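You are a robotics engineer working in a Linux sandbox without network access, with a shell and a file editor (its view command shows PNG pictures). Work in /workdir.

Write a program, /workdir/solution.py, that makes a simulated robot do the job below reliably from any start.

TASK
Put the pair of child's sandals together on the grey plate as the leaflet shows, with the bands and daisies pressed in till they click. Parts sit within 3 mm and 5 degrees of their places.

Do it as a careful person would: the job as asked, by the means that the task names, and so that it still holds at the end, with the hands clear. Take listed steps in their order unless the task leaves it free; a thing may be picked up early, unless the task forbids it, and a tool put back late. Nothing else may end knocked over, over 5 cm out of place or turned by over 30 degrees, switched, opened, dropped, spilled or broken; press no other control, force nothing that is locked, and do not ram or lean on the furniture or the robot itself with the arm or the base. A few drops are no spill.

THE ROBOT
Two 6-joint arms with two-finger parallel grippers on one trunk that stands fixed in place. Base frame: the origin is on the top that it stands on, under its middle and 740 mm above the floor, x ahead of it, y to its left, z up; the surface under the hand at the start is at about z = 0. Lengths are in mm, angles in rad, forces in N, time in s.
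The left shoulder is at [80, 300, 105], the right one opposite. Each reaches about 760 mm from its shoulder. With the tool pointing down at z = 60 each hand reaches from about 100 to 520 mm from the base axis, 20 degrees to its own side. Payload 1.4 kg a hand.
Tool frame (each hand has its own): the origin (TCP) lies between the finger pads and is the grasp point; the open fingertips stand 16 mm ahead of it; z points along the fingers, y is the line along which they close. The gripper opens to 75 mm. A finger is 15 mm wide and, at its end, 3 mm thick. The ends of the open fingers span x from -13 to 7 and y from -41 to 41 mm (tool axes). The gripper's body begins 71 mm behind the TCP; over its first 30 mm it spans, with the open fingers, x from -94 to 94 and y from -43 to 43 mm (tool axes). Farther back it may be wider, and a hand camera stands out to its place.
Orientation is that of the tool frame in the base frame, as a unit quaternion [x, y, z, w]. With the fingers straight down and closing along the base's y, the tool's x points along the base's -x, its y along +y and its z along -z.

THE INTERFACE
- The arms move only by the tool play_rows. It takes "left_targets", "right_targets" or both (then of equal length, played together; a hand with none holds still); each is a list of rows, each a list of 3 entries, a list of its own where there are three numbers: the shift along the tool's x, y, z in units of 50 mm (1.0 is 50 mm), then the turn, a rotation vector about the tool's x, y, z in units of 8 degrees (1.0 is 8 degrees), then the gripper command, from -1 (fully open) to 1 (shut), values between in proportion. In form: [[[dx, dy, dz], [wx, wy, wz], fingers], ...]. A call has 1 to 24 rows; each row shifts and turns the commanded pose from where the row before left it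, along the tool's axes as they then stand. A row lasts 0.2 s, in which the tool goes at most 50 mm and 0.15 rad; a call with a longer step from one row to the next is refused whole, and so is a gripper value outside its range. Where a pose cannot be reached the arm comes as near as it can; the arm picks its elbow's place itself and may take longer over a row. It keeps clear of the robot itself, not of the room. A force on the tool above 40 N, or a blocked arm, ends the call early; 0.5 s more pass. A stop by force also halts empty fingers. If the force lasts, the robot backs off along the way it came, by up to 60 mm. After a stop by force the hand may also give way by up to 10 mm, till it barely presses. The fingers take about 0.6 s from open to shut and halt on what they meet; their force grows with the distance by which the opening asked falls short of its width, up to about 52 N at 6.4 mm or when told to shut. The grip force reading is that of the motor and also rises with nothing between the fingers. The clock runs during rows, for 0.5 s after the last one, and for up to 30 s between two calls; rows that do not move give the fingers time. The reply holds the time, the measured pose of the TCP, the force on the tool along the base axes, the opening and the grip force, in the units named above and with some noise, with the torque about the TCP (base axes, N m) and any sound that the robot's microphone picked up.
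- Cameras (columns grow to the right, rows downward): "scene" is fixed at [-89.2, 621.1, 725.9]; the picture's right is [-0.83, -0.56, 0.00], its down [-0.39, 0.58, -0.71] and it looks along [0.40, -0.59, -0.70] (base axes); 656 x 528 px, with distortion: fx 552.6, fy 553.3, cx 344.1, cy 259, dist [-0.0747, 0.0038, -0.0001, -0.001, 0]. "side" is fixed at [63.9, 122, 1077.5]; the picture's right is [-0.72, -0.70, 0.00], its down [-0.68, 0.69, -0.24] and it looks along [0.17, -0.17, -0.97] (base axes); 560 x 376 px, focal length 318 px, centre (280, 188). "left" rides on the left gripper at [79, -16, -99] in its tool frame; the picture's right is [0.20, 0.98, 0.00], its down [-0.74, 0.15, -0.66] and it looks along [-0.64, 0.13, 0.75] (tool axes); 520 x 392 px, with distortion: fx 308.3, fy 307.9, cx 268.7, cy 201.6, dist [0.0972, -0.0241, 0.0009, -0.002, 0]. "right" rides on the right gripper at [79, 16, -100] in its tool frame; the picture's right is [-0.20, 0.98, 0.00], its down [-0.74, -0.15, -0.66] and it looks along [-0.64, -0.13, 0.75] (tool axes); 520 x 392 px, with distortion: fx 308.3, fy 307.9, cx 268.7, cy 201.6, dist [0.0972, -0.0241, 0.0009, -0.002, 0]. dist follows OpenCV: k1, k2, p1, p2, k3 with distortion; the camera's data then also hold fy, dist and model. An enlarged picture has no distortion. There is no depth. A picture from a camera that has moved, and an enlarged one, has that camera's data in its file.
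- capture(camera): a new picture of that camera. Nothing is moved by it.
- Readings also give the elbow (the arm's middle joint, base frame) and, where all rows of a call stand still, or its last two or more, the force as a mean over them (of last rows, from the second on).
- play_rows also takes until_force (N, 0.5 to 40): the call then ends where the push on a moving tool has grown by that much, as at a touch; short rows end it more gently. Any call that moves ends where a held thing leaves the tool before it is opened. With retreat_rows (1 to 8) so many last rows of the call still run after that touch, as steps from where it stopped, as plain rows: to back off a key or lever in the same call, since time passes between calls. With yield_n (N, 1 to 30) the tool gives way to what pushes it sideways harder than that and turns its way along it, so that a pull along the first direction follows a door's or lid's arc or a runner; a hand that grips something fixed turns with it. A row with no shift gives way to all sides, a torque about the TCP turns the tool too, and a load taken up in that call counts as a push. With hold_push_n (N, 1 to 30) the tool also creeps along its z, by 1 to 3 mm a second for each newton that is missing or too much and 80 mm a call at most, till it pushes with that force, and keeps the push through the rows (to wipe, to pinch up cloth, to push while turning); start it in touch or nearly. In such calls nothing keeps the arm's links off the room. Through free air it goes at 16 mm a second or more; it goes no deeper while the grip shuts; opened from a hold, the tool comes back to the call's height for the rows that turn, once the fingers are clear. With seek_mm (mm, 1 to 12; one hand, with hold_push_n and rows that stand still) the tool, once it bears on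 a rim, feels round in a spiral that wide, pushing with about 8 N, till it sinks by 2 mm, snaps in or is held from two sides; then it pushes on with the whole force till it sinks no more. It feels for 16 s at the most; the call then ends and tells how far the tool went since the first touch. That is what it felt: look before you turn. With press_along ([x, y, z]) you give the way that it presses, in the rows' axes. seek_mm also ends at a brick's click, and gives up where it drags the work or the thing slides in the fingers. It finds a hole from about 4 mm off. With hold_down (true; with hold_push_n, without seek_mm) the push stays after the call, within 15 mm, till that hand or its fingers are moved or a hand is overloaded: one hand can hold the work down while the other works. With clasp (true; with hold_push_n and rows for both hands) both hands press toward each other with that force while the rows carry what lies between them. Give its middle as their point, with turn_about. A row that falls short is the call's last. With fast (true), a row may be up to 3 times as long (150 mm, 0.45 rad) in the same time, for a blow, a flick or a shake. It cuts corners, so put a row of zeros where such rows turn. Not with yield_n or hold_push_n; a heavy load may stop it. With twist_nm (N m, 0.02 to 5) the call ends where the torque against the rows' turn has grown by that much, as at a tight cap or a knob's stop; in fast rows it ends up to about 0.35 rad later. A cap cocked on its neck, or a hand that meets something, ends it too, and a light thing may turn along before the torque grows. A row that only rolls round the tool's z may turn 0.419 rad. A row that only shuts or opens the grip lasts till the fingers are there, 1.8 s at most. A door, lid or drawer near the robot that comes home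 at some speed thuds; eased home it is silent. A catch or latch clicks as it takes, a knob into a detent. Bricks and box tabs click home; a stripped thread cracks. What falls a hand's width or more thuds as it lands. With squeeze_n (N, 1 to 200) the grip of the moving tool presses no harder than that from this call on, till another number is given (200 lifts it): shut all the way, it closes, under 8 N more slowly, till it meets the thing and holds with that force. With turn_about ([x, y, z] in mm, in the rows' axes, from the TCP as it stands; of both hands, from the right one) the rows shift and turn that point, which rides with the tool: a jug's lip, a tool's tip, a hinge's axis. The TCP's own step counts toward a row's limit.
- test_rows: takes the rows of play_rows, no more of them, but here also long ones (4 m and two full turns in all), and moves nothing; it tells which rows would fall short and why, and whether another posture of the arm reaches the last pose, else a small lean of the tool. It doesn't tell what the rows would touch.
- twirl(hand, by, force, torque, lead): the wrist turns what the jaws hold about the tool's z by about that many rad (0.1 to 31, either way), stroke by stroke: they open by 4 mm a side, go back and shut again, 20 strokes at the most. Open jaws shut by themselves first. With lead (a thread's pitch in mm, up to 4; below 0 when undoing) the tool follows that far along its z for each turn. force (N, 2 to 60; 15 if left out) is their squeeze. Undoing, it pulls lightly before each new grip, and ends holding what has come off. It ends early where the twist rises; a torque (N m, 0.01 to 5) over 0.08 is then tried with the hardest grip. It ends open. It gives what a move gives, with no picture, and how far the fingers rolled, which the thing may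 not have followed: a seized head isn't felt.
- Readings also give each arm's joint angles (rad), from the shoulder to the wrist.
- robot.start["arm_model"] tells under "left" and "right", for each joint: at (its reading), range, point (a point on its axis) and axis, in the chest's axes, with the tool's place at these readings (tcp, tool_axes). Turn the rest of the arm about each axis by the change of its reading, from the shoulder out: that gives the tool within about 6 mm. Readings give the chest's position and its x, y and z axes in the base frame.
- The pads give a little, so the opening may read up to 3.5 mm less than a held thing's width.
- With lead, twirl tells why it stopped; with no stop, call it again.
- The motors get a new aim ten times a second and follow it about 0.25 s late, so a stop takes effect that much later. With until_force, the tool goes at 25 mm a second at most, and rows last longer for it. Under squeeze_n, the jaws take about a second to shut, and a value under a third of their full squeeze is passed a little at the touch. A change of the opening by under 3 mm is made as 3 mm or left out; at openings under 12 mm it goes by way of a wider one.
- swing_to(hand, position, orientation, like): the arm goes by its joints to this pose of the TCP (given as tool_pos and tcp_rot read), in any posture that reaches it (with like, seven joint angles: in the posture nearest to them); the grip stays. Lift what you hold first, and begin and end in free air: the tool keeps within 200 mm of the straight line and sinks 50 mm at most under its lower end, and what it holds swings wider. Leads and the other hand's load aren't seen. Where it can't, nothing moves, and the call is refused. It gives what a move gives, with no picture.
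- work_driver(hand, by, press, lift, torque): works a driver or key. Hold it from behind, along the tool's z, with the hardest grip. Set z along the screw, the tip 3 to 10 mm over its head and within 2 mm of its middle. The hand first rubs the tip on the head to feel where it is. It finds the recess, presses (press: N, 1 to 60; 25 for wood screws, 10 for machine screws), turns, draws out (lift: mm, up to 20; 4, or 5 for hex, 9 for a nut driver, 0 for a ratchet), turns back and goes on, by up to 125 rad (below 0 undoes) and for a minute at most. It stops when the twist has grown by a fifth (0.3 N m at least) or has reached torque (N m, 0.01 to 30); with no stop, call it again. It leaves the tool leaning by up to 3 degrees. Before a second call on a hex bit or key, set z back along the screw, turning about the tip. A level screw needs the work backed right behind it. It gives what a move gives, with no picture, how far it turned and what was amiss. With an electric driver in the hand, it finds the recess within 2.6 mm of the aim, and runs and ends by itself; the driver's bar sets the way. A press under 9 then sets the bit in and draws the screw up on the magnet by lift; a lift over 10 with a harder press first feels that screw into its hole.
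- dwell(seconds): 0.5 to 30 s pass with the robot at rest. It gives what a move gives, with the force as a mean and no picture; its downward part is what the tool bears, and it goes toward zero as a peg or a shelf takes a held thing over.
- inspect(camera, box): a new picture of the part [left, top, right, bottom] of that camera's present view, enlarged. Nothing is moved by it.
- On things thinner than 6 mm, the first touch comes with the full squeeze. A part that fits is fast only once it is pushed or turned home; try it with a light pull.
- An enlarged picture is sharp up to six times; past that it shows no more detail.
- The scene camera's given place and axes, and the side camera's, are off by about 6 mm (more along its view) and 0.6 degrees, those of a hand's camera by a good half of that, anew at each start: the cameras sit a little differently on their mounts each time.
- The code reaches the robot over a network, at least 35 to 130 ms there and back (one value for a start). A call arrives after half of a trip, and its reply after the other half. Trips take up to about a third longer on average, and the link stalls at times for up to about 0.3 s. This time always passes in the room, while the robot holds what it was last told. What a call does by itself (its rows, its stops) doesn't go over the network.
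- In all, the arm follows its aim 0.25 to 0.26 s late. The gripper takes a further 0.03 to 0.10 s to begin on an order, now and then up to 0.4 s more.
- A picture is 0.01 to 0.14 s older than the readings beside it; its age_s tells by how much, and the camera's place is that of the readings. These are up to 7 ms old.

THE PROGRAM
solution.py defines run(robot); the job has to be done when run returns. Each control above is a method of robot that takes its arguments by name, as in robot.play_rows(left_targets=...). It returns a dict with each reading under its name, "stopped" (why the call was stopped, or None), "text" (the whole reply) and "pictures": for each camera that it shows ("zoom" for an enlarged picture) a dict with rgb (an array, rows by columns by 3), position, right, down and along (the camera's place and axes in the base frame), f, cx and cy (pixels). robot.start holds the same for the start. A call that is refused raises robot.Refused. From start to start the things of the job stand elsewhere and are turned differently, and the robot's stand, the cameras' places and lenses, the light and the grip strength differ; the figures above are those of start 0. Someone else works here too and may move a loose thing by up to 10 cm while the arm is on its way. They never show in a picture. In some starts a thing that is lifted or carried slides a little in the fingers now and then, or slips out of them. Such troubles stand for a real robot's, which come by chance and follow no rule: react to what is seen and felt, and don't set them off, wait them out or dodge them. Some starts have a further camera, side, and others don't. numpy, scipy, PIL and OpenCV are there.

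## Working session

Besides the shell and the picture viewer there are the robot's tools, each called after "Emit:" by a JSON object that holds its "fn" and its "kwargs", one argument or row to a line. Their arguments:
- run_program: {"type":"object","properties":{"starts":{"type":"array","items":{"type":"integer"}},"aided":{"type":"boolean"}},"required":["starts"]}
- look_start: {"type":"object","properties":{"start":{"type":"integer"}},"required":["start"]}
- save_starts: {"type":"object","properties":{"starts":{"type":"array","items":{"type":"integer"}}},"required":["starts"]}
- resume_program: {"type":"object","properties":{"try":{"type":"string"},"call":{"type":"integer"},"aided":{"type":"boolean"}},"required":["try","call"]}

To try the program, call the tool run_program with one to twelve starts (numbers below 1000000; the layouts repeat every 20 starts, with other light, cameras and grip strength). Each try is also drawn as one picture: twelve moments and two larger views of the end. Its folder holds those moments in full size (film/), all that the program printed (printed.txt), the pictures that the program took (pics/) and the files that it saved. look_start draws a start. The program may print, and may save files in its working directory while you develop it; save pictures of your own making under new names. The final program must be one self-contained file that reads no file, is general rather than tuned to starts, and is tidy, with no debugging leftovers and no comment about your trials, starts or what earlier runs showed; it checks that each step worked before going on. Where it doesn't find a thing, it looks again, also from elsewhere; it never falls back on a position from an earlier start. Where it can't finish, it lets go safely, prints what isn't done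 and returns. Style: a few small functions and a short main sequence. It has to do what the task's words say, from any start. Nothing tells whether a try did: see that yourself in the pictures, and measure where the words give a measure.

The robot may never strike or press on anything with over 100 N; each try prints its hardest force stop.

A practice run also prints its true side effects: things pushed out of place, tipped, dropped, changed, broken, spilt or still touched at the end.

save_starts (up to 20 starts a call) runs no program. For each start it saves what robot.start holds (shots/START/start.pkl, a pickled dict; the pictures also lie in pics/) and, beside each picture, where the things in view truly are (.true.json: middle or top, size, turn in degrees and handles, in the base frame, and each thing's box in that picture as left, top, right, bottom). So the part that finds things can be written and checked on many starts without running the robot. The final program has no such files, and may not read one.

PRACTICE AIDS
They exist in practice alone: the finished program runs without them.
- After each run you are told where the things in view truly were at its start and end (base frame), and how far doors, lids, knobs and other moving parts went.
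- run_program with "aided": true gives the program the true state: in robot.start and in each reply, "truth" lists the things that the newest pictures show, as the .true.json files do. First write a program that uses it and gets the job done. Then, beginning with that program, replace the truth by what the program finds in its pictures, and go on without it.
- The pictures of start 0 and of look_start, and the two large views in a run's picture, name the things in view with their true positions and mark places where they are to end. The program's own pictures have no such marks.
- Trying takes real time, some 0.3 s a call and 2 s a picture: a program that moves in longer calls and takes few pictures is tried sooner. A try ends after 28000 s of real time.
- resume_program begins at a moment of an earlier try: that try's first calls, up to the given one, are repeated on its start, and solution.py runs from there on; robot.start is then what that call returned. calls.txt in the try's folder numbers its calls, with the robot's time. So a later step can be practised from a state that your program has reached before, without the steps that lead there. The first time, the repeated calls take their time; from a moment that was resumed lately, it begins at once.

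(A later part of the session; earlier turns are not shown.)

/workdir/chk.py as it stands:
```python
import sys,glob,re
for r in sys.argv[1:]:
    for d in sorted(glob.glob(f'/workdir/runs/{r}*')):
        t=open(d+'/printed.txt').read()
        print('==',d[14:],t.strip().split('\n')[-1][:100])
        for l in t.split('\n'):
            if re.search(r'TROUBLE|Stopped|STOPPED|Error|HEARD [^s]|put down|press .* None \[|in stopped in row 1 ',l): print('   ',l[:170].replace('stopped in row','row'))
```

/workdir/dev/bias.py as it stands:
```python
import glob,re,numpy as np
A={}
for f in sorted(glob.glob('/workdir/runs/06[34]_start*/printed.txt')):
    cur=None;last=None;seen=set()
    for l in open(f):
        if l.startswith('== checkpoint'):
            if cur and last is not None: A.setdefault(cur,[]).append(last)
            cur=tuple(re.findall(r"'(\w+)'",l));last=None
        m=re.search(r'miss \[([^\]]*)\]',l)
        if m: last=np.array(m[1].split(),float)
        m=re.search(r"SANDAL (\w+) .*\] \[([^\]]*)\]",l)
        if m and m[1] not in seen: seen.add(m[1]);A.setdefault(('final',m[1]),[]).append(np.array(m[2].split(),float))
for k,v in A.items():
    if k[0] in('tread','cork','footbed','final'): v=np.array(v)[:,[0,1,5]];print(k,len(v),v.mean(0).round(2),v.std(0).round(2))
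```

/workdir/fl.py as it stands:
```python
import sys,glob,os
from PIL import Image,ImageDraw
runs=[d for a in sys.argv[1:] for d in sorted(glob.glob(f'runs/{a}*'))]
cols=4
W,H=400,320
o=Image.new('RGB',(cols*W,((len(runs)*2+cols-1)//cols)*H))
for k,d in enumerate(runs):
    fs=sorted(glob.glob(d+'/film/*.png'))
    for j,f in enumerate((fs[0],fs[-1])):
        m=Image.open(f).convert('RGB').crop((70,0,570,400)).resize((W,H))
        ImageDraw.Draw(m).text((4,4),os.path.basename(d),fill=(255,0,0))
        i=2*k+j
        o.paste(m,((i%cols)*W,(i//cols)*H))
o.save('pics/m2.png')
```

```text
truly, at the end (base frame, mm): sandal assembly plate middle [267.0, -71.0, 8.0], turned -89.0 degrees; left sandal tread middle [267.0, -23.0, 21.0], turned 1.0 degrees; left cork platform middle [266.0, -22.0, 21.0], turned 1.0 degrees; left footbed middle [267.0, -22.0, 31.0], turned 1.0 degrees; right sandal tread middle [268.0, -121.0, 21.0], turned 0.0 degrees; right cork platform middle [268.0, -121.0, 21.0], turned 0.0 degrees; right footbed middle [268.0, -121.0, 31.0], turned 0.0 degrees; instep band middle [260.0, -19.0, 51.0], turned 1.0 degrees; middle band middle [300.0, -21.0, 43.0], turned 1.0 degrees; left toe band middle [339.0, -23.0, 42.0], turned -179.0 degrees; daisy stud middle [339.0, -23.0, 64.0], turned -27.0 degrees; instep band middle [262.0, -124.0, 51.0], turned 0.0 degrees; middle band middle [302.0, -121.0, 43.0], turned 180.0 degrees; right toe band middle [340.0, -119.0, 42.0], turned 0.0 degrees; daisy stud middle [340.0, -119.0, 64.0], turned 29.0 degrees; duster middle [214.0, 455.0, 19.0], its own corners [[283.0, 500.0, 1.0], [262.0, 426.0, 18.0], [124.0, 404.0, 1.0], [127.0, 486.0, 11.0]], 24% lying open
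| footbed 0.53/20 [-0.4, 0.1, -0.2, -0.1, 0.0, -0.0] | instep 0.50/0  | middle 0.97/83  | toe 0.93/34 
[975] over [ 1.37 -0.04  1.21  0.15 -0.23  0.17] [0.6, -0.1, 1.7]
[976] HEARD snap
[976] press right [0.35 0.19 1.  ] 0.0 20 stopped in row 14 snap [-0.03 -0.72 -2.11  0.55 -1.49  0.24] [-3.5, -2.9, 3.1]
[979]  refine 165 daisy 0.91/113 [1.1, -0.9, -1.0, 0.1, 0.0, -0.5] | footbed 0.78/32 [1.2, -0.4, -0.0, -0.1, 0.1, -0.3] | instep 0.50/0  | middle 0.96/84  | toe 0.93/36 
[979]    miss [-0.1  0.1  0.  -0.5 -0.8 -0.2] 0.0
[984]  refine 166 plate 0.92/76 [0.0, 0.0, 0.0, 0.0, 0.0, 0.0] | footbed 0.96/128 [0.0, 0.0, 0.0, 0.0, 0.0, 0.0] | instep 0.90/118  | middle 0.96/157  | toe 0.89/60 
[984] SANDAL left ['left'] [-0.7 -1.   0.   0.  -0.   0.8]
[990]  refine 167 plate 0.88/60 [0.0, 0.0, 0.0, 0.0, 0.0, 0.0] | footbed 0.98/130 [0.0, 0.0, 0.0, 0.0, 0.0, 0.0] | instep 0.94/142  | middle 0.89/129  | toe 0.81/55 
[990] SANDAL right ['right'] [ 0.   0.3 -0.  -0.  -0.  -0.8]
Both sandals are put together.
.                                                                                                                                                                                                                                                                                                                                                                                                                                                                                                                                                                                                                                                                                                                                                                                                                                                                                                                                                                                                                                                                                                                                                                                                                                                                                                                                                                                                                                             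                                                             
clicks 8 troubles 1 errors 0 heard []

start 146: the program ran to its end; ended at 1248 s after 1017 calls; force stops 0; side effects: none; picture: runs/065_start146/film.png
truly, at the start (base frame, mm): sandal assembly plate middle [327.0, -9.0, 8.0], turned -90.0 degrees; left sandal tread middle [319.0, 192.0, 29.0], turned 1.0 degrees; left cork platform middle [317.0, 292.0, 23.0], turned 1.0 degrees; left footbed middle [314.0, 392.0, 19.0], turned 1.0 degrees; right sandal tread middle [292.0, -130.0, 26.0], turned -143.0 degrees; right cork platform middle [320.0, -291.0, 23.0], turned 0.0 degrees; right footbed middle [320.0, -391.0, 19.0], turned 0.0 degrees; instep band middle [500.0, 422.0, 23.0], turned 68.0 degrees; middle band middle [582.0, 305.0, 8.0], turned 63.0 degrees; left toe band middle [494.0, 302.0, 31.0], turned 1.0 degrees; daisy stud middle [471.0, 196.0, 15.0], turned 120.0 degrees; instep band middle [463.0, -355.0, 16.0], turned 59.0 degrees; middle band middle [498.0, -187.0, 32.0], turned 0.0 degrees; right toe band middle [498.0, -297.0, 31.0], turned 0.0 degrees; daisy stud middle [447.0, -242.0, 21.0], turned -90.0 degrees; left sandal parts board middle [359.0, 293.0, 11.0], turned -89.0 degrees
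truly, at the end (base frame, mm): sandal assembly plate middle [327.0, -9.0, 8.0], turned -90.0 degrees; left sandal tread middle [328.0, 41.0, 21.0], turned 0.0 degrees; left cork platform middle [327.0, 41.0, 21.0], turned 0.0 degrees; left footbed middle [327.0, 41.0, 31.0], turned 0.0 degrees; right sandal tread middle [327.0, -58.0, 21.0], turned 0.0 degrees; right cork platform middle [327.0, -58.0, 21.0], turned 0.0 degrees; right footbed middle [327.0, -57.0, 31.0], turned 0.0 degrees; instep band middle [321.0, 45.0, 51.0], turned 180.0 degrees; middle band middle [361.0, 42.0, 43.0], turned 0.0 degrees; left toe band middle [400.0, 39.0, 42.0], turned 0.0 degrees; daisy stud middle [400.0, 39.0, 64.0], turned 89.0 degrees; instep band middle [321.0, -62.0, 51.0], turned 180.0 degrees; middle band middle [360.0, -58.0, 43.0], turned 0.0 degrees; right toe band middle [399.0, -56.0, 42.0], turned -1.0 degrees; daisy stud middle [399.0, -56.0, 64.0], turned -31.0 degrees; left sandal parts board middle [359.0, 293.0, 11.0], turned -89.0 degrees
997] grip right 57.4
[999]  refine 167 plate 0.91/82 [0.0, 0.0, 0.0, 0.0, 0.0, 0.0] | footbed 0.74/102 [0.0, 0.0, 0.0, 0.0, 0.0, 0.0] | instep 0.73/159  | middle 0.80/183  | toe 0.94/146 
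[999] SANDAL right ['right', 'left'] [-1.1  0.5  0.  -0.  -0.  -0.6]
[1003]  refine 168 plate 0.96/87 [0.0, 0.0, 0.0, 0.0, 0.0, 0.0] | footbed 0.58/79 [0.0, 0.0, 0.0, 0.0, 0.0, 0.0] | instep 0.65/140  | middle 0.82/189  | toe 0.94/149 
[1003] SANDAL right ['right', 'left'] [-1.   0.4 -0.  -0.  -0.  -0.5]
[1007]  refine 169 plate 0.82/73 [0.0, 0.0, 0.0, 0.0, 0.0, 0.0] | footbed 0.41/55 [0.0, 0.0, 0.0, 0.0, 0.0, 0.0] | instep 0.69/153  | middle 0.83/191  | toe 0.90/143 
[1007] SANDAL right ['right', 'left'] [-0.5 -0.  -0.  -0.  -0.  -0.1]
[1014] way right 2
[1015]  refine 170 plate 0.92/66 [0.0, 0.0, 0.0, 0.0, 0.0, 0.0] | footbed 0.83/110 [0.0, 0.0, 0.0, 0.0, 0.0, 0.0] | instep 0.81/118  | middle 0.84/122  | toe 0.73/57 
[1015] SANDAL right ['right'] [-0.5  1.1  0.  -0.  -0.  -0.1]
Both sandals are put together.
.                                                                                                                                                                                                                                                                                                                                                                                                                                                                                                                                                                                                                                                                                                                                                                                                                                                                                                                                                                                                                                                                                                                                                                                                                                                                                                                                                                                                                                                                                                          
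clicks 8 troubles 0 errors 0 heard []

start 151: the program ran to its end; ended at 1257 s after 1079 calls; force stops 0; side effects: none; picture: runs/065_start151/film.png
truly, at the start (base frame, mm): sandal assembly plate middle [280.0, 25.0, 8.0], turned -90.0 degrees; left sandal tread middle [238.0, 200.0, 29.0], turned 4.0 degrees; left cork platform middle [273.0, 307.0, 23.0], turned 0.0 degrees; left footbed middle [273.0, 407.0, 19.0], turned 0.0 degrees; right sandal tread middle [286.0, -135.0, 26.0], turned 6.0 degrees; right cork platform middle [262.0, -271.0, 23.0], turned 6.0 degrees; right footbed middle [271.0, -370.0, 19.0], turned 6.0 degrees; instep band middle [469.0, 457.0, 9.0], turned -135.0 degrees; middle band middle [503.0, 278.0, 8.0], turned 41.0 degrees; left toe band middle [451.0, 313.0, 31.0], turned 0.0 degrees; daisy stud middle [399.0, 152.0, 7.0], turned -155.0 degrees; instep band middle [508.0, -333.0, 30.0], turned -98.0 degrees; middle band middle [466.0, -171.0, 22.0], turned 5.0 degrees; right toe band middle [430.0, -310.0, 16.0], turned -179.0 degrees; daisy stud middle [383.0, -209.0, 21.0], turned -84.0 degrees; left sandal parts board middle [315.0, 308.0, 11.0], turned -90.0 degrees
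truly, at the end (base frame, mm): sandal assembly plate middle [280.0, 25.0, 8.0], turned -90.0 degrees; left sandal tread middle [280.0, 76.0, 21.0], turned 0.0 degrees; left cork platform middle [280.0, 75.0, 21.0], turned 0.0 degrees; left footbed middle [279.0, 76.0, 31.0], turned 0.0 degrees; right sandal tread middle [279.0, -24.0, 21.0], turned 0.0 degrees; right cork platform middle [279.0, -24.0, 21.0], turned 0.0 degrees; right footbed middle [278.0, -24.0, 31.0], turned 0.0 degrees; instep band middle [273.0, 79.0, 51.0], turned 0.0 degrees; middle band middle [313.0, 75.0, 43.0], turned -180.0 degrees; left toe band middle [352.0, 73.0, 42.0], turned -180.0 degrees; daisy stud middle [352.0, 73.0, 64.0], turned -149.0 degrees; instep band middle [273.0, -28.0, 51.0], turned 0.0 degrees; middle band middle [313.0, -25.0, 43.0], turned 0.0 degrees; right toe band middle [351.0, -22.0, 42.0], turned 180.0 degrees; daisy stud middle [351.0, -22.0, 64.0], turned -29.0 degrees; left sandal parts board middle [315.0, 308.0, 11.0], turned -90.0 degrees
058]  refine 180 plate 0.85/61 [0.0, 0.0, 0.0, 0.0, 0.0, 0.0] | footbed 0.91/142 [0.0, 0.0, 0.0, 0.0, 0.0, 0.0] | instep 0.82/209  | middle 0.95/169  | toe 0.84/81 
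[1058] SANDAL right ['right', 'left'] [-0.4  0.7  0.   0.   0.   0.2]
[1062]  refine 181 plate 0.85/60 [0.0, 0.0, 0.0, 0.0, 0.0, 0.0] | footbed 0.86/111 [0.0, 0.0, 0.0, 0.0, 0.0, 0.0] | instep 0.87/222  | middle 0.90/162  | toe 0.74/71 
[1062] SANDAL right ['right', 'left'] [-0.6  0.6  0.   0.   0.   0.1]
[1066] grip right 57.0
[1068]  refine 182 plate 0.91/61 [0.0, 0.0, 0.0, 0.0, 0.0, 0.0] | footbed 0.83/83 [0.0, 0.0, 0.0, 0.0, 0.0, 0.0] | instep 0.87/210  | middle 0.93/190  | toe 0.85/83 
[1068] SANDAL right ['right', 'left'] [-0.7  0.5  0.   0.   0.  -0. ]
[1076] way right 2
[1077]  refine 183 plate 0.94/78 [0.0, 0.0, 0.0, 0.0, 0.0, 0.0] | footbed 0.93/137 [0.0, 0.0, 0.0, 0.0, 0.0, 0.0] | instep 0.92/139  | middle 0.94/145  | toe 0.88/83 
[1077] SANDAL right ['right'] [-1.4  0.9  0.   0.   0.  -0.2]
Both sandals are put together.
.                                                                                                                                                                                                                                                                                                                                                                                                                                                                                                                                                                                                                                                                                                                                                                                                                                                                                                                                                                                                                                                                                                                                                                                                                                                                                                                                                                                                                                                                                                          
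clicks 8 troubles 0 errors 0 heard []

start 152: the program ran to its end; ended at 1202 s after 1068 calls; force stops 0; side effects: none; picture: runs/065_start152/film.png
truly, at the start (base frame, mm): sandal assembly plate middle [329.0, -65.0, 8.0], turned -93.0 degrees; left sandal tread middle [322.0, 49.0, 25.0], turned 159.0 degrees; left cork platform middle [323.0, 207.0, 23.0], turned 0.0 degrees; left footbed middle [323.0, 307.0, 19.0], turned 0.0 degrees; right sandal tread middle [323.0, -261.0, 29.0], turned -2.0 degrees; right cork platform middle [320.0, -361.0, 23.0], turned -2.0 degrees; right footbed middle [317.0, -461.0, 19.0], turned -2.0 degrees; instep band middle [500.0, 353.0, 13.0], turned -154.0 degrees; middle band middle [501.0, 103.0, 32.0], turned 0.0 degrees; left toe band middle [501.0, 213.0, 31.0], turned 0.0 degrees; daisy stud middle [450.0, 158.0, 21.0], turned -90.0 degrees; instep band middle [535.0, -446.0, 13.0], turned -12.0 degrees; middle band middle [501.0, -262.0, 32.0], turned -2.0 degrees; right toe band middle [498.0, -372.0, 31.0], turned -2.0 degrees; daisy stud middle [464.0, -238.0, 15.0], turned 91.0 degrees; right sandal parts board middle [362.0, -363.0, 11.0], turned -92.0 degrees
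truly, at the end (base frame, mm): sandal assembly plate middle [329.0, -65.0, 8.0], turned -93.0 degrees; left sandal tread middle [332.0, -16.0, 21.0], turned -3.0 degrees; left cork platform middle [332.0, -16.0, 21.0], turned -3.0 degrees; left footbed middle [332.0, -16.0, 31.0], turned -3.0 degrees; right sandal tread middle [327.0, -115.0, 21.0], turned -3.0 degrees; right cork platform middle [327.0, -115.0, 21.0], turned -3.0 degrees; right footbed middle [327.0, -115.0, 31.0], turned -3.0 degrees; instep band middle [326.0, -12.0, 51.0], turned -3.0 degrees; middle band middle [366.0, -17.0, 43.0], turned -3.0 degrees; left toe band middle [405.0, -22.0, 42.0], turned -3.0 degrees; daisy stud middle [405.0, -22.0, 64.0], turned -93.0 degrees; instep band middle [321.0, -119.0, 51.0], turned -3.0 degrees; middle band middle [361.0, -117.0, 43.0], turned 177.0 degrees; right toe band middle [400.0, -117.0, 42.0], turned 177.0 degrees; daisy stud middle [400.0, -117.0, 64.0], turned 87.0 degrees; duster middle [264.0, 455.0, 19.0], its own corners [[333.0, 500.0, 1.0], [312.0, 426.0, 18.0], [174.0, 404.0, 1.0], [177.0, 486.0, 11.0]], 24% lying open
0.  -0.   0.  -0.7]
[1048]  refine 179 plate 0.93/74 [0.0, 0.0, 0.0, 0.0, 0.0, 0.0] | footbed 0.77/90 [0.0, 0.0, 0.0, 0.0, 0.0, 0.0] | instep 0.65/164  | middle 0.80/175  | toe 0.94/152 
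[1048] SANDAL right ['right', 'left'] [-0.4 -1.1  0.  -0.   0.  -0.5]
[1052]  refine 180 plate 0.96/77 [0.0, 0.0, 0.0, 0.0, 0.0, 0.0] | footbed 0.67/80 [0.0, 0.0, 0.0, 0.0, 0.0, 0.0] | instep 0.70/167  | middle 0.81/175  | toe 0.92/150 
[1052] SANDAL right ['right', 'left'] [-0.2 -1.1  0.  -0.   0.  -0.3]
[1056]  refine 181 plate 0.95/74 [0.0, 0.0, 0.0, 0.0, 0.0, 0.0] | footbed 0.82/97 [0.0, 0.0, 0.0, 0.0, 0.0, 0.0] | instep 0.67/162  | middle 0.85/184  | toe 0.91/147 
[1056] SANDAL right ['right', 'left'] [-0.  -1.   0.  -0.  -0.  -0.2]
[1065] way right 2
[1066]  refine 182 plate 0.95/68 [0.0, 0.0, 0.0, 0.0, 0.0, 0.0] | footbed 0.98/128 [0.0, 0.0, 0.0, 0.0, 0.0, 0.0] | instep 0.92/139  | middle 0.92/138  | toe 0.88/64 
[1066] SANDAL right ['right'] [ 0.2 -0.1  0.  -0.  -0.  -0.1]
Both sandals are put together.
.                                                                                                                                                                                                                                                                                                                                                                                                                                                                                                                                                                                                                                                                                                                                                                                                                                                                                                                                                                                                                                                                                                                                                                                                                                                                                                                                                                                                                                                                                                          
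clicks 8 troubles 0 errors 0 heard []

start 153: the program ran to its end; ended at 1206 s after 975 calls; force stops 0; side effects: none; picture: runs/065_start153/film.png
truly, at the start (base frame, mm): sandal assembly plate middle [269.0, 27.0, 8.0], turned -95.0 degrees; left sandal tread middle [264.0, 206.0, 29.0], turned 0.0 degrees; left cork platform middle [265.0, 306.0, 23.0], turned 0.0 degrees; left footbed middle [265.0, 406.0, 19.0], turned 0.0 degrees; right sandal tread middle [260.0, -164.0, 29.0], turned 0.0 degrees; right cork platform middle [260.0, -264.0, 23.0], turned 0.0 degrees; right footbed middle [259.0, -364.0, 19.0], turned 0.0 degrees; instep band middle [443.0, 415.0, 40.0], turned 0.0 degrees; middle band middle [442.0, 200.0, 32.0], turned 0.0 degrees; left toe band middle [465.0, 310.0, 19.0], turned -9.0 degrees; daisy stud middle [398.0, 300.0, 15.0], turned -11.0 degrees; instep band middle [497.0, -394.0, 8.0], turned -28.0 degrees; middle band middle [438.0, -161.0, 32.0], turned 0.0 degrees; right toe band middle [502.0, -189.0, 8.0], turned 163.0 degrees; daisy stud middle [387.0, -215.0, 21.0], turned -90.0 degrees; left sandal parts board middle [307.0, 306.0, 11.0], turned -90.0 degrees
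truly, at the end (base frame, mm): sandal assembly plate middle [269.0, 27.0, 8.0], turned -95.0 degrees; left sandal tread middle [272.0, 77.0, 21.0], turned -5.0 degrees; left cork platform middle [272.0, 77.0, 21.0], turned -5.0 degrees; left footbed middle [272.0, 77.0, 31.0], turned -5.0 degrees; right sandal tread middle [264.0, -23.0, 21.0], turned -5.0 degrees; right cork platform middle [264.0, -23.0, 21.0], turned -5.0 degrees; right footbed middle [264.0, -23.0, 31.0], turned -5.0 degrees; instep band middle [266.0, 81.0, 51.0], turned -5.0 degrees; middle band middle [306.0, 74.0, 43.0], turned 175.0 degrees; left toe band middle [344.0, 68.0, 42.0], turned 174.0 degrees; daisy stud middle [344.0, 68.0, 64.0], turned 85.0 degrees; instep band middle [257.0, -26.0, 51.0], turned -6.0 degrees; middle band middle [298.0, -26.0, 43.0], turned -5.0 degrees; right toe band middle [336.0, -27.0, 42.0], turned 175.0 degrees; daisy stud middle [336.0, -27.0, 64.0], turned -35.0 degrees; left sandal parts board middle [307.0, 306.0, 11.0], turned -90.0 degrees
[-0.8 -1.3  0.   0.   0.  -1. ]
[956]  refine 160 plate 0.88/65 [0.0, 0.0, 0.0, 0.0, 0.0, 0.0] | footbed 0.72/79 [0.0, 0.0, 0.0, 0.0, 0.0, 0.0] | instep 0.86/201  | middle 0.93/187  | toe 0.80/79 
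[956] SANDAL right ['right', 'left'] [-0.7 -1.   0.   0.   0.  -0.9]
[960]  refine 161 plate 0.87/63 [0.0, 0.0, 0.0, 0.0, 0.0, 0.0] | footbed 0.69/77 [0.0, 0.0, 0.0, 0.0, 0.0, 0.0] | instep 0.86/202  | middle 0.87/178  | toe 0.75/72 
[960] SANDAL right ['right', 'left'] [-0.5 -0.8  0.   0.   0.  -0.6]
[964]  refine 162 plate 0.89/64 [0.0, 0.0, 0.0, 0.0, 0.0, 0.0] | footbed 0.76/82 [0.0, 0.0, 0.0, 0.0, 0.0, 0.0] | instep 0.80/182  | middle 0.93/196  | toe 0.80/80 
[964] SANDAL right ['right', 'left'] [-0.  -0.6  0.   0.   0.  -0.1]
[972] way right 3
[973]  refine 163 plate 0.86/73 [0.0, 0.0, 0.0, 0.0, 0.0, 0.0] | footbed 0.98/130 [0.0, 0.0, 0.0, 0.0, 0.0, 0.0] | instep 0.86/115  | middle 0.95/158  | toe 0.84/76 
[973] SANDAL right ['right'] [ 0.1 -0.3  0.   0.   0.   0.2]
Both sandals are put together.
.                                                                                                                                                                                                                                                                                                                                                                                                                                                                                                                                                                                                                                                                                                                                                                                                                                                                                                                                                                                                                                                                                                                                                                                                                                                                                                                                                                                                                                                                                                          
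clicks 8 troubles 0 errors 0 heard []

start 154: the program ran to its end; ended at 1111 s after 938 calls; force stops 0; side effects: none; picture: runs/065_start154/film.png
truly, at the start (base frame, mm): sandal assembly plate middle [257.0, 34.0, 8.0], turned -94.0 degrees; left sandal tread middle [208.0, 158.0, 25.0], turned -163.0 degrees; left cork platform middle [273.0, 307.0, 23.0], turned 0.0 degrees; left footbed middle [273.0, 407.0, 19.0], turned 0.0 degrees; right sandal tread middle [222.0, -133.0, 25.0], turned -22.0 degrees; right cork platform middle [256.0, -272.0, 23.0], turned -1.0 degrees; right footbed middle [255.0, -372.0, 19.0], turned -1.0 degrees; instep band middle [451.0, 418.0, 40.0], turned 0.0 degrees; middle band middle [435.0, 113.0, 8.0], turned 17.0 degrees; left toe band middle [489.0, 341.0, 21.0], turned 180.0 degrees; daisy stud middle [422.0, 311.0, 15.0], turned -135.0 degrees; instep band middle [455.0, -385.0, 21.0], turned 179.0 degrees; middle band middle [435.0, -170.0, 32.0], turned -1.0 degrees; right toe band middle [434.0, -279.0, 31.0], turned -1.0 degrees; daisy stud middle [383.0, -184.0, 15.0], turned 53.0 degrees; left sandal parts board middle [315.0, 308.0, 11.0], turned -90.0 degrees
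truly, at the end (base frame, mm): sandal assembly plate middle [257.0, 34.0, 8.0], turned -94.0 degrees; left sandal tread middle [261.0, 84.0, 21.0], turned -4.0 degrees; left cork platform middle [260.0, 84.0, 21.0], turned -4.0 degrees; left footbed middle [260.0, 83.0, 31.0], turned -4.0 degrees; right sandal tread middle [253.0, -17.0, 21.0], turned -4.0 degrees; right cork platform middle [254.0, -17.0, 21.0], turned -5.0 degrees; right footbed middle [253.0, -17.0, 31.0], turned -4.0 degrees; instep band middle [254.0, 88.0, 51.0], turned -4.0 degrees; middle band middle [294.0, 82.0, 43.0], turned 175.0 degrees; left toe band middle [332.0, 76.0, 42.0], turned -5.0 degrees; daisy stud middle [332.0, 76.0, 64.0], turned -154.0 degrees; instep band middle [247.0, -20.0, 51.0], turned -5.0 degrees; middle band middle [287.0, -20.0, 43.0], turned -4.0 degrees; right toe band middle [326.0, -20.0, 42.0], turned 175.0 degrees; daisy stud middle [326.0, -20.0, 64.0], turned 87.0 degrees; left sandal parts board middle [315.0, 308.0, 11.0], turned -90.0 degrees
| footbed 0.84/33 [-0.1, -0.2, 0.1, 0.0, 0.2, -0.1] | instep 0.50/0  | middle 0.97/85  | toe 0.93/35 
[921] over [-0.29  0.41  0.35  0.11 -0.03 -0.14] [-1.2, 1.0, 1.9]
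[922] HEARD snap
[922] press right [0.25 0.35 1.  ] 0.0 20 stopped in row 16 snap [-0.97 -0.76 -2.44  1.57 -1.08  0.14] [-4.0, -2.8, 2.0]
[925]  refine 154 daisy 0.94/116 [0.6, -0.6, -0.5, -0.1, -0.2, 0.0] | footbed 0.87/37 [0.9, -0.2, -0.2, -0.0, -0.1, 0.1] | instep 0.50/0  | middle 0.97/87  | toe 0.93/37 
[925]    miss [ 0.   0.5  0.7 -0.1  0.3  1.1] 0.5
[930]  refine 155 plate 0.92/58 [0.0, 0.0, 0.0, 0.0, 0.0, 0.0] | footbed 0.98/144 [0.0, 0.0, 0.0, 0.0, 0.0, 0.0] | instep 0.80/106  | middle 0.90/143  | toe 0.77/74 
[930] SANDAL left ['left'] [-1.   0.4  0.  -0.  -0.   0.1]
[936]  refine 156 plate 0.92/73 [0.0, 0.0, 0.0, 0.0, 0.0, 0.0] | footbed 0.97/135 [0.0, 0.0, 0.0, 0.0, 0.0, 0.0] | instep 0.83/117  | middle 0.90/138  | toe 0.85/77 
[936] SANDAL right ['right'] [-0.5 -0.2  0.  -0.  -0.  -0.1]
Both sandals are put together.
.                                                                                                                                                                                                                                                                                                                                                                                                                                                                                                                                                                                                                                                                                                                                                                                                                                                                                                                                                                                                                                                                                                                                                                                                                                                                                                                                                                                                                                                                                                          
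clicks 8 troubles 1 errors 0 heard []

start 155: the program ran to its end; ended at 1323 s after 1123 calls; force stops 0; side effects: none; picture: runs/065_start155/film.png
truly, at the start (base frame, mm): sandal assembly plate middle [312.0, 128.0, 8.0], turned -95.0 degrees; left sandal tread middle [323.0, 307.0, 29.0], turned 0.0 degrees; left cork platform middle [323.0, 407.0, 23.0], turned 0.0 degrees; left footbed middle [323.0, 507.0, 19.0], turned 0.0 degrees; right sandal tread middle [306.0, -66.0, 29.0], turned 2.0 degrees; right cork platform middle [310.0, -166.0, 23.0], turned 2.0 degrees; right footbed middle [314.0, -266.0, 19.0], turned 2.0 degrees; instep band middle [497.0, 557.0, 20.0], turned 102.0 degrees; middle band middle [501.0, 303.0, 32.0], turned 0.0 degrees; left toe band middle [501.0, 413.0, 31.0], turned 0.0 degrees; daisy stud middle [462.0, 364.0, 17.0], turned -68.0 degrees; instep band middle [539.0, -123.0, 8.0], turned -160.0 degrees; middle band middle [483.0, -54.0, 32.0], turned 2.0 degrees; right toe band middle [465.0, -134.0, 16.0], turned -100.0 degrees; daisy stud middle [461.0, -274.0, 15.0], turned 96.0 degrees; duster middle [264.0, 655.0, 19.0], its own corners [[333.0, 700.0, 1.0], [312.0, 626.0, 18.0], [174.0, 604.0, 1.0], [177.0, 686.0, 11.0]], 24% lying open
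truly, at the end (base frame, mm): sandal assembly plate middle [312.0, 128.0, 8.0], turned -95.0 degrees; left sandal tread middle [316.0, 176.0, 21.0], turned -5.0 degrees; left cork platform middle [316.0, 176.0, 21.0], turned -6.0 degrees; left footbed middle [316.0, 176.0, 31.0], turned -5.0 degrees; right sandal tread middle [308.0, 79.0, 21.0], turned -5.0 degrees; right cork platform middle [307.0, 79.0, 21.0], turned -6.0 degrees; right footbed middle [307.0, 79.0, 31.0], turned -5.0 degrees; instep band middle [310.0, 180.0, 51.0], turned -5.0 degrees; middle band middle [350.0, 173.0, 43.0], turned 174.0 degrees; left toe band middle [388.0, 167.0, 42.0], turned 175.0 degrees; daisy stud middle [388.0, 167.0, 64.0], turned -94.0 degrees; instep band middle [301.0, 76.0, 51.0], turned 174.0 degrees; middle band middle [341.0, 76.0, 43.0], turned -6.0 degrees; right toe band middle [380.0, 74.0, 42.0], turned -5.0 degrees; daisy stud middle [380.0, 74.0, 64.0], turned 146.0 degrees; left sandal parts board middle [365.0, 408.0, 11.0], turned -90.0 degrees
  -0.  -0.3]
[1102] grip left 57.5
[1104]  refine 176 plate 0.84/73 [0.0, 0.0, 0.0, 0.0, 0.0, 0.0] | footbed 0.39/37 [0.0, 0.0, 0.0, 0.0, 0.0, 0.0] | instep 0.57/106  | middle 0.83/169  | toe 0.86/133 
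[1104] SANDAL left ['left', 'right'] [-0.3 -0.9  0.   0.  -0.  -0.3]
[1108]  refine 177 plate 0.90/78 [0.0, 0.0, 0.0, 0.0, 0.0, 0.0] | footbed 0.46/44 [0.0, 0.0, 0.0, 0.0, 0.0, 0.0] | instep 0.61/114  | middle 0.86/175  | toe 0.84/130 
[1108] SANDAL left ['left', 'right'] [-0.3 -0.9  0.   0.  -0.  -0.2]
[1115] way left 2
[1116]  refine 178 plate 0.95/83 [0.0, 0.0, 0.0, 0.0, 0.0, 0.0] | footbed 0.94/86 [0.0, 0.0, 0.0, 0.0, 0.0, 0.0] | instep 0.45/74  | middle 0.92/131  | toe 0.80/77 
[1116] SANDAL left ['left'] [-0.2 -0.9  0.   0.  -0.  -0.3]
[1121]  refine 179 plate 0.95/77 [0.0, 0.0, 0.0, 0.0, 0.0, 0.0] | footbed 0.98/130 [0.0, 0.0, 0.0, 0.0, 0.0, 0.0] | instep 0.75/100  | middle 0.92/156  | toe 0.81/67 
[1121] SANDAL right ['right'] [-0.5  1.1 -0.  -0.   0.  -0.4]
Both sandals are put together.
.                                                                                                                                                                                                                                                                                                                                                                                                                                                                                                                                                                                                                                                                                                                                                                                                                                                                                                                                                                                                                                                                                                                                                                                                                                                                                                                                                                                                                                                                                                          
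clicks 8 troubles 2 errors 0 heard []

start 156: the program ran to its end; ended at 1205 s after 1003 calls; force stops 0; side effects: none; picture: runs/065_start156/film.png
truly, at the start (base frame, mm): sandal assembly plate middle [280.0, 75.0, 8.0], turned -90.0 degrees; left sandal tread middle [273.0, 257.0, 29.0], turned 0.0 degrees; left cork platform middle [273.0, 357.0, 23.0], turned 0.0 degrees; left footbed middle [273.0, 457.0, 19.0], turned 0.0 degrees; right sandal tread middle [196.0, -82.0, 26.0], turned -172.0 degrees; right cork platform middle [273.0, -207.0, 23.0], turned 0.0 degrees; right footbed middle [273.0, -307.0, 19.0], turned 0.0 degrees; instep band middle [431.0, 548.0, 8.0], turned 102.0 degrees; middle band middle [437.0, 231.0, 16.0], turned 83.0 degrees; left toe band middle [487.0, 351.0, 9.0], turned -104.0 degrees; daisy stud middle [411.0, 362.0, 15.0], turned -34.0 degrees; instep band middle [446.0, -359.0, 20.0], turned 74.0 degrees; middle band middle [451.0, -103.0, 32.0], turned 0.0 degrees; right toe band middle [465.0, -242.0, 22.0], turned -19.0 degrees; daisy stud middle [355.0, -81.0, 15.0], turned -132.0 degrees; left sandal parts board middle [315.0, 358.0, 11.0], turned -90.0 degrees
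truly, at the end (base frame, mm): sandal assembly plate middle [280.0, 75.0, 8.0], turned -90.0 degrees; left sandal tread middle [280.0, 125.0, 21.0], turned 0.0 degrees; left cork platform middle [280.0, 125.0, 21.0], turned 1.0 degrees; left footbed middle [280.0, 125.0, 31.0], turned 0.0 degrees; right sandal tread middle [280.0, 25.0, 21.0], turned -1.0 degrees; right cork platform middle [280.0, 25.0, 21.0], turned -1.0 degrees; right footbed middle [280.0, 25.0, 31.0], turned -1.0 degrees; instep band middle [273.0, 129.0, 51.0], turned -180.0 degrees; middle band middle [313.0, 126.0, 43.0], turned -180.0 degrees; left toe band middle [352.0, 124.0, 42.0], turned 1.0 degrees; daisy stud middle [352.0, 124.0, 64.0], turned -89.0 degrees; instep band middle [273.0, 21.0, 51.0], turned 179.0 degrees; middle band middle [313.0, 24.0, 43.0], turned -1.0 degrees; right toe band middle [352.0, 26.0, 42.0], turned 0.0 degrees; daisy stud middle [352.0, 26.0, 64.0], turned -151.0 degrees; left sandal parts board middle [315.0, 358.0, 11.0], turned -90.0 degrees
'right'] [-0.6  1.7 -0.   0.  -0.   0.4]
[984]  refine 164 plate 0.52/43 [0.0, 0.0, 0.0, 0.0, 0.0, 0.0] | footbed 0.74/81 [0.0, 0.0, 0.0, 0.0, 0.0, 0.0] | instep 0.65/124  | middle 0.81/198  | toe 0.92/149 
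[984] SANDAL left ['left', 'right'] [-0.4  1.6  0.   0.  -0.   0.7]
[988]  refine 165 plate 0.43/36 [0.0, 0.0, 0.0, 0.0, 0.0, 0.0] | footbed 0.68/74 [0.0, 0.0, 0.0, 0.0, 0.0, 0.0] | instep 0.64/124  | middle 0.81/197  | toe 0.90/144 
[988] SANDAL left ['left', 'right'] [-0.2  1.3 -0.   0.  -0.   0.4]
[995] way left 2
[996]  refine 166 plate 0.96/76 [0.0, 0.0, 0.0, 0.0, 0.0, 0.0] | footbed 0.87/79 [0.0, 0.0, 0.0, 0.0, 0.0, 0.0] | instep 0.89/134  | middle 0.93/132  | toe 0.83/77 
[996] SANDAL left ['left'] [-0.1  0.8 -0.   0.  -0.   0.5]
[1001]  refine 167 plate 0.79/64 [0.0, 0.0, 0.0, 0.0, 0.0, 0.0] | footbed 0.93/109 [0.0, 0.0, 0.0, 0.0, 0.0, 0.0] | instep 0.87/131  | middle 0.89/129  | toe 0.88/77 
[1001] SANDAL right ['right'] [-0.8  0.   0.  -0.  -0.  -0.8]
Both sandals are put together.
.                                                                                                                                                                                                                                                                                                                                                                                                                                                                                                                                                                                                                                                                                                                                                                                                                                                                                                                                                                                                                                                                                                                                                                                                                                                                                                                                                                                                                                                                                                          
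clicks 8 troubles 0 errors 0 heard []

start 157: the program ran to its end; ended at 1310 s after 1072 calls; force stops 0; side effects: none; picture: runs/065_start157/film.png
truly, at the start (base frame, mm): sandal assembly plate middle [259.0, 124.0, 8.0], turned -82.0 degrees; left sandal tread middle [273.0, 307.0, 29.0], turned 0.0 degrees; left cork platform middle [273.0, 407.0, 23.0], turned 0.0 degrees; left footbed middle [273.0, 507.0, 19.0], turned 0.0 degrees; right sandal tread middle [246.0, -39.0, 29.0], turned 15.0 degrees; right cork platform middle [273.0, -157.0, 23.0], turned 0.0 degrees; right footbed middle [273.0, -257.0, 19.0], turned 0.0 degrees; instep band middle [536.0, 444.0, 17.0], turned -69.0 degrees; middle band middle [451.0, 303.0, 32.0], turned 0.0 degrees; left toe band middle [541.0, 425.0, 8.0], turned -69.0 degrees; instep band middle [470.0, -336.0, 8.0], turned -62.0 degrees; middle band middle [451.0, -53.0, 32.0], turned 0.0 degrees; right toe band middle [440.0, -206.0, 16.0], turned -174.0 degrees; daisy stud middle [424.0, -144.0, 14.0], turned 53.0 degrees; duster middle [214.0, 655.0, 19.0], its own corners [[283.0, 700.0, 1.0], [262.0, 626.0, 18.0], [124.0, 604.0, 1.0], [127.0, 686.0, 11.0]], 24% lying open; right sandal parts board middle [315.0, -158.0, 11.0], turned -90.0 degrees
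truly, at the end (base frame, mm): sandal assembly plate middle [259.0, 124.0, 8.0], turned -82.0 degrees; left sandal tread middle [252.0, 174.0, 21.0], turned 8.0 degrees; left cork platform middle [252.0, 174.0, 21.0], turned 8.0 degrees; left footbed middle [253.0, 174.0, 31.0], turned 8.0 degrees; right sandal tread middle [266.0, 76.0, 21.0], turned 8.0 degrees; right cork platform middle [266.0, 75.0, 21.0], turned 8.0 degrees; right footbed middle [265.0, 75.0, 31.0], turned 8.0 degrees; instep band middle [245.0, 177.0, 51.0], turned -172.0 degrees; middle band middle [285.0, 179.0, 43.0], turned 8.0 degrees; left toe band middle [324.0, 182.0, 42.0], turned 8.0 degrees; daisy stud middle [324.0, 182.0, 64.0], turned -142.0 degrees; instep band middle [260.0, 71.0, 51.0], turned -172.0 degrees; middle band middle [299.0, 79.0, 43.0], turned 8.0 degrees; right toe band middle [337.0, 87.0, 42.0], turned -172.0 degrees; daisy stud middle [337.0, 87.0, 64.0], turned -82.0 degrees; left sandal parts board middle [315.0, 408.0, 11.0], turned -90.0 degrees
[1051] grip right 57.0
[1053]  refine 179 plate 0.88/64 [0.0, 0.0, 0.0, 0.0, 0.0, 0.0] | footbed 0.91/71 [0.0, 0.0, 0.0, 0.0, 0.0, 0.0] | instep 0.91/198  | middle 0.89/195  | toe 0.81/72 
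[1053] SANDAL right ['right', 'left'] [-0.3  1.7  0.   0.  -0.  -0.4]
[1057]  refine 180 plate 0.82/59 [0.0, 0.0, 0.0, 0.0, 0.0, 0.0] | footbed 0.90/73 [0.0, 0.0, 0.0, 0.0, 0.0, 0.0] | instep 0.92/203  | middle 0.89/192  | toe 0.68/66 
[1057] SANDAL right ['right', 'left'] [ 0.   1.2  0.   0.  -0.  -0.2]
[1061]  refine 181 plate 0.82/61 [0.0, 0.0, 0.0, 0.0, 0.0, 0.0] | footbed 0.91/74 [0.0, 0.0, 0.0, 0.0, 0.0, 0.0] | instep 0.93/209  | middle 0.90/195  | toe 0.78/71 
[1061] SANDAL right ['right', 'left'] [-0.   0.6 -0.   0.  -0.  -0.1]
[1069] way right 2
[1070]  refine 182 plate 0.89/68 [0.0, 0.0, 0.0, 0.0, 0.0, 0.0] | footbed 0.98/136 [0.0, 0.0, 0.0, 0.0, 0.0, 0.0] | instep 0.90/122  | middle 0.93/150  | toe 0.94/72 
[1070] SANDAL right ['right'] [-0.3  0.8  0.   0.   0.  -0.1]
Both sandals are put together.
.                                                                                                                                                                                                                                                                                                                                                                                                                                                                                                                                                                                                                                                                                                                                                                                                                                                                                                                                                                                                                                                                                                                                                                                                                                                                                                                                                                                                                                                                                                          
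clicks 8 troubles 0 errors 0 heard []

start 189: the program ran to its end; ended at 1309 s after 1071 calls; force stops 0; side effects: none; picture: runs/065_start189/film.png
truly, at the start (base frame, mm): sandal assembly plate middle [264.0, 24.0, 8.0], turned -96.0 degrees; left sandal tread middle [273.0, 207.0, 29.0], turned 0.0 degrees; left cork platform middle [273.0, 307.0, 23.0], turned 0.0 degrees; left footbed middle [273.0, 407.0, 19.0], turned 0.0 degrees; right sandal tread middle [179.0, -113.0, 21.0], turned -155.0 degrees; right cork platform middle [260.0, -272.0, 23.0], turned 3.0 degrees; right footbed middle [264.0, -372.0, 19.0], turned 3.0 degrees; instep band middle [513.0, 432.0, 8.0], turned -23.0 degrees; middle band middle [443.0, 257.0, 30.0], turned -95.0 degrees; left toe band middle [495.0, 335.0, 8.0], turned 78.0 degrees; daisy stud middle [429.0, 138.0, 12.0], turned 177.0 degrees; instep band middle [442.0, -375.0, 40.0], turned 3.0 degrees; middle band middle [433.0, -160.0, 32.0], turned 3.0 degrees; right toe band middle [438.0, -270.0, 31.0], turned 3.0 degrees; daisy stud middle [386.0, -180.0, 15.0], turned -80.0 degrees; left sandal parts board middle [315.0, 308.0, 11.0], turned -90.0 degrees
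truly, at the end (base frame, mm): sandal assembly plate middle [264.0, 24.0, 8.0], turned -96.0 degrees; left sandal tread middle [269.0, 74.0, 21.0], turned -6.0 degrees; left cork platform middle [269.0, 74.0, 21.0], turned -6.0 degrees; left footbed middle [268.0, 74.0, 31.0], turned -6.0 degrees; right sandal tread middle [260.0, -24.0, 21.0], turned -6.0 degrees; right cork platform middle [259.0, -24.0, 21.0], turned -6.0 degrees; right footbed middle [259.0, -24.0, 31.0], turned -6.0 degrees; instep band middle [263.0, 78.0, 51.0], turned -6.0 degrees; middle band middle [302.0, 71.0, 43.0], turned -6.0 degrees; left toe band middle [341.0, 65.0, 42.0], turned -5.0 degrees; daisy stud middle [341.0, 65.0, 64.0], turned -155.0 degrees; instep band middle [253.0, -27.0, 51.0], turned -6.0 degrees; middle band middle [293.0, -28.0, 43.0], turned 174.0 degrees; right toe band middle [332.0, -30.0, 42.0], turned -6.0 degrees; daisy stud middle [332.0, -30.0, 64.0], turned 144.0 degrees; left sandal parts board middle [315.0, 308.0, 11.0], turned -90.0 degrees
1050]  refine 176 plate 0.88/57 [0.0, 0.0, 0.0, 0.0, 0.0, 0.0] | footbed 0.88/130 [0.0, 0.0, 0.0, 0.0, 0.0, 0.0] | instep 0.77/178  | middle 0.91/140  | toe 0.81/78 
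[1050] SANDAL right ['right', 'left'] [ 0.3  0.9  0.   0.  -0.  -0.4]
[1054] grip right 57.0
[1056]  refine 177 plate 0.83/47 [0.0, 0.0, 0.0, 0.0, 0.0, 0.0] | footbed 0.77/82 [0.0, 0.0, 0.0, 0.0, 0.0, 0.0] | instep 0.87/189  | middle 0.90/154  | toe 0.73/71 
[1056] SANDAL right ['right', 'left'] [ 0.2  1.3  0.   0.  -0.  -0.5]
[1060]  refine 178 plate 0.75/42 [0.0, 0.0, 0.0, 0.0, 0.0, 0.0] | footbed 0.76/83 [0.0, 0.0, 0.0, 0.0, 0.0, 0.0] | instep 0.85/185  | middle 0.92/157  | toe 0.83/85 
[1060] SANDAL right ['right', 'left'] [-0.1  0.9 -0.   0.  -0.  -0.5]
[1068] way right 3
[1069]  refine 179 plate 0.88/60 [0.0, 0.0, 0.0, 0.0, 0.0, 0.0] | footbed 0.98/127 [0.0, 0.0, 0.0, 0.0, 0.0, 0.0] | instep 0.94/142  | middle 0.88/128  | toe 0.85/58 
[1069] SANDAL right ['right'] [ 0.3  1.2 -0.   0.  -0.  -0.5]
Both sandals are put together.
.                                                                                                                                                                                                                                                                                                                                                                                                                                                                                                                                                                                                                                                                                                                                                                                                                                                                                                                                                                                                                                                                                                                                                                                                                                                                                                                                                                                                                                                                                                          
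clicks 8 troubles 1 errors 0 heard []
```

```bash
cd /workdir; python chk.py 065; python fl.py 065; sed -i 's/06\[34\]/065/' dev/bias.py; python dev/bias.py; for f in runs/065_start*/printed.txt; do echo ${f:5:12} $(grep SANDAL $f | grep -v ", '" | sed 's/.*SANDAL//; s/\[.[a-z]*.\]//' | tr -s ' ' | tr '\n' ' ' | cut -c1-200); done; cp -r src /tmp/src_065
```

```text
== 065_start143 clicks 8 troubles 1 errors 0 heard []
    [184] TROUBLE row 5 (left hand): the held thing left the tool; the commanded pose is now the measured one None
== 065_start144 clicks 8 troubles 1 errors 0 heard []
    [280] TROUBLE row 5 (left hand): the held thing left the tool; the commanded pose is now the measured one None
== 065_start145 clicks 8 troubles 1 errors 0 heard []
    [761] TROUBLE it is not where it should be None
== 065_start146 clicks 8 troubles 0 errors 0 heard []
== 065_start151 clicks 8 troubles 0 errors 0 heard []
== 065_start152 clicks 8 troubles 0 errors 0 heard []
    [436] in row 1  None
    [545] in row 1  None
== 065_start153 clicks 8 troubles 0 errors 0 heard []
== 065_start154 clicks 8 troubles 1 errors 0 heard []
    [334] TROUBLE it is not where it should be None
== 065_start155 clicks 8 troubles 2 errors 0 heard []
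    [838] TROUBLE the fingers missed it None
    [862] TROUBLE the fingers missed it None
== 065_start156 clicks 8 troubles 0 errors 0 heard []
== 065_start157 clicks 8 troubles 0 errors 0 heard []
== 065_start189 clicks 8 troubles 1 errors 0 heard []
    [105] TROUBLE row 4 (left hand): the held thing left the tool; the commanded pose is now the measured one None
    [909] put down [381. 308.  15.  34. -13.  88.]
('tread', 'left') 12 [-0.77  0.11  0.17] [0.55 0.84 0.18]
('tread', 'right') 12 [-0.36  0.02 -0.33] [0.49 1.07 0.2 ]
('cork', 'left') 12 [-0.46  0.12  0.12] [0.31 0.44 0.18]
('cork', 'right') 12 [-0.09 -0.18 -0.32] [0.45 0.47 0.16]
('footbed', 'left') 12 [ 0.05 -0.02 -0.06] [0.35 0.22 0.22]
('footbed', 'right') 12 [-0.44  0.09  0.1 ] [0.42 0.24 0.17]
('final', 'left') 12 [-0.89 -0.03  0.21] [0.29 0.88 0.25]
('final', 'right') 12 [-0.54  0.3  -0.45] [0.56 1.04 0.34]
065_start143 left [-0.5 0. -0. 0. -0. 0.3] right [-0.4 -0.9 -0. 0. -0. -0.3] right [ 0. -0.5 0. 0. -0. -0.5]
065_start144 left [-0.9 -1.3 0. -0. 0. 0.1] left [ 0.2 -1. -0. -0. 0. 0.2] right [-0.5 -1. 0. -0. -0. -0.2]
065_start145 left [-0.7 -1. 0. 0. -0. 0.8] right [ 0. 0.3 -0. -0. -0. -0.8]
065_start146 left [-0.5 0.3 -0. 0. -0. 0.2] right [-1.3 1.1 0. -0. -0. -0.2] right [-0.5 1.1 0. -0. -0. -0.1]
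065_start151 left [-0.7 1. 0. 0. 0. -0. ] right [ 0.3 2. 0. -0. 0. -0.2] right [-1.7 1.3 -0. 0. 0. 0.4] right [-1.4 0.9 0. 0. 0. -0.2]
065_start152 left [-0.7 -1.3 0. 0. -0. 0.2] left [ 0.2 -0.3 -0. 0. -0. 0.2] right [-1.5 -0.6 0. 0. 0. -0.8] right [ 0.2 -0.1 0. -0. -0. -0.1]
065_start153 left [-1.2 -0. 0. 0. 0. 0.1] right [-1.1 -1.1 0. -0. 0. -1.2] right [ 0.1 -0.3 0. 0. 0. 0.2]
065_start154 left [-1. 0.4 0. -0. -0. 0.1] right [-0.5 -0.2 0. -0. -0. -0.1]
065_start155 left [-0.9 -1.1 0. 0. -0. -0.3] left [-0.2 -0.9 0. 0. -0. -0.3] right [-0.5 1.1 -0. -0. 0. -0.4]
065_start156 left [-0.9 0.9 0. 0. -0. 0.3] left [-0.1 0.8 -0. 0. -0. 0.5] right [-0.8 0. 0. -0. -0. -0.8]
065_start157 left [-1.5 1.1 0. -0. -0. 0.4] left [ 0. 0.6 0. -0. -0. 0.2] right [-0.6 1.4 0. 0. -0. -0.1] right [-0.3 0.8 0. 0. 0. -0.1]
065_start189 left [-1.2 0.7 -0. 0. -0. 0.3] left [-0.3 0.1 -0. 0. -0. 0.4] right [ 0.4 1.5 -0. -0. -0. -0.3] right [ 0.3 1.2 -0. 0. -0. -0.5]
```

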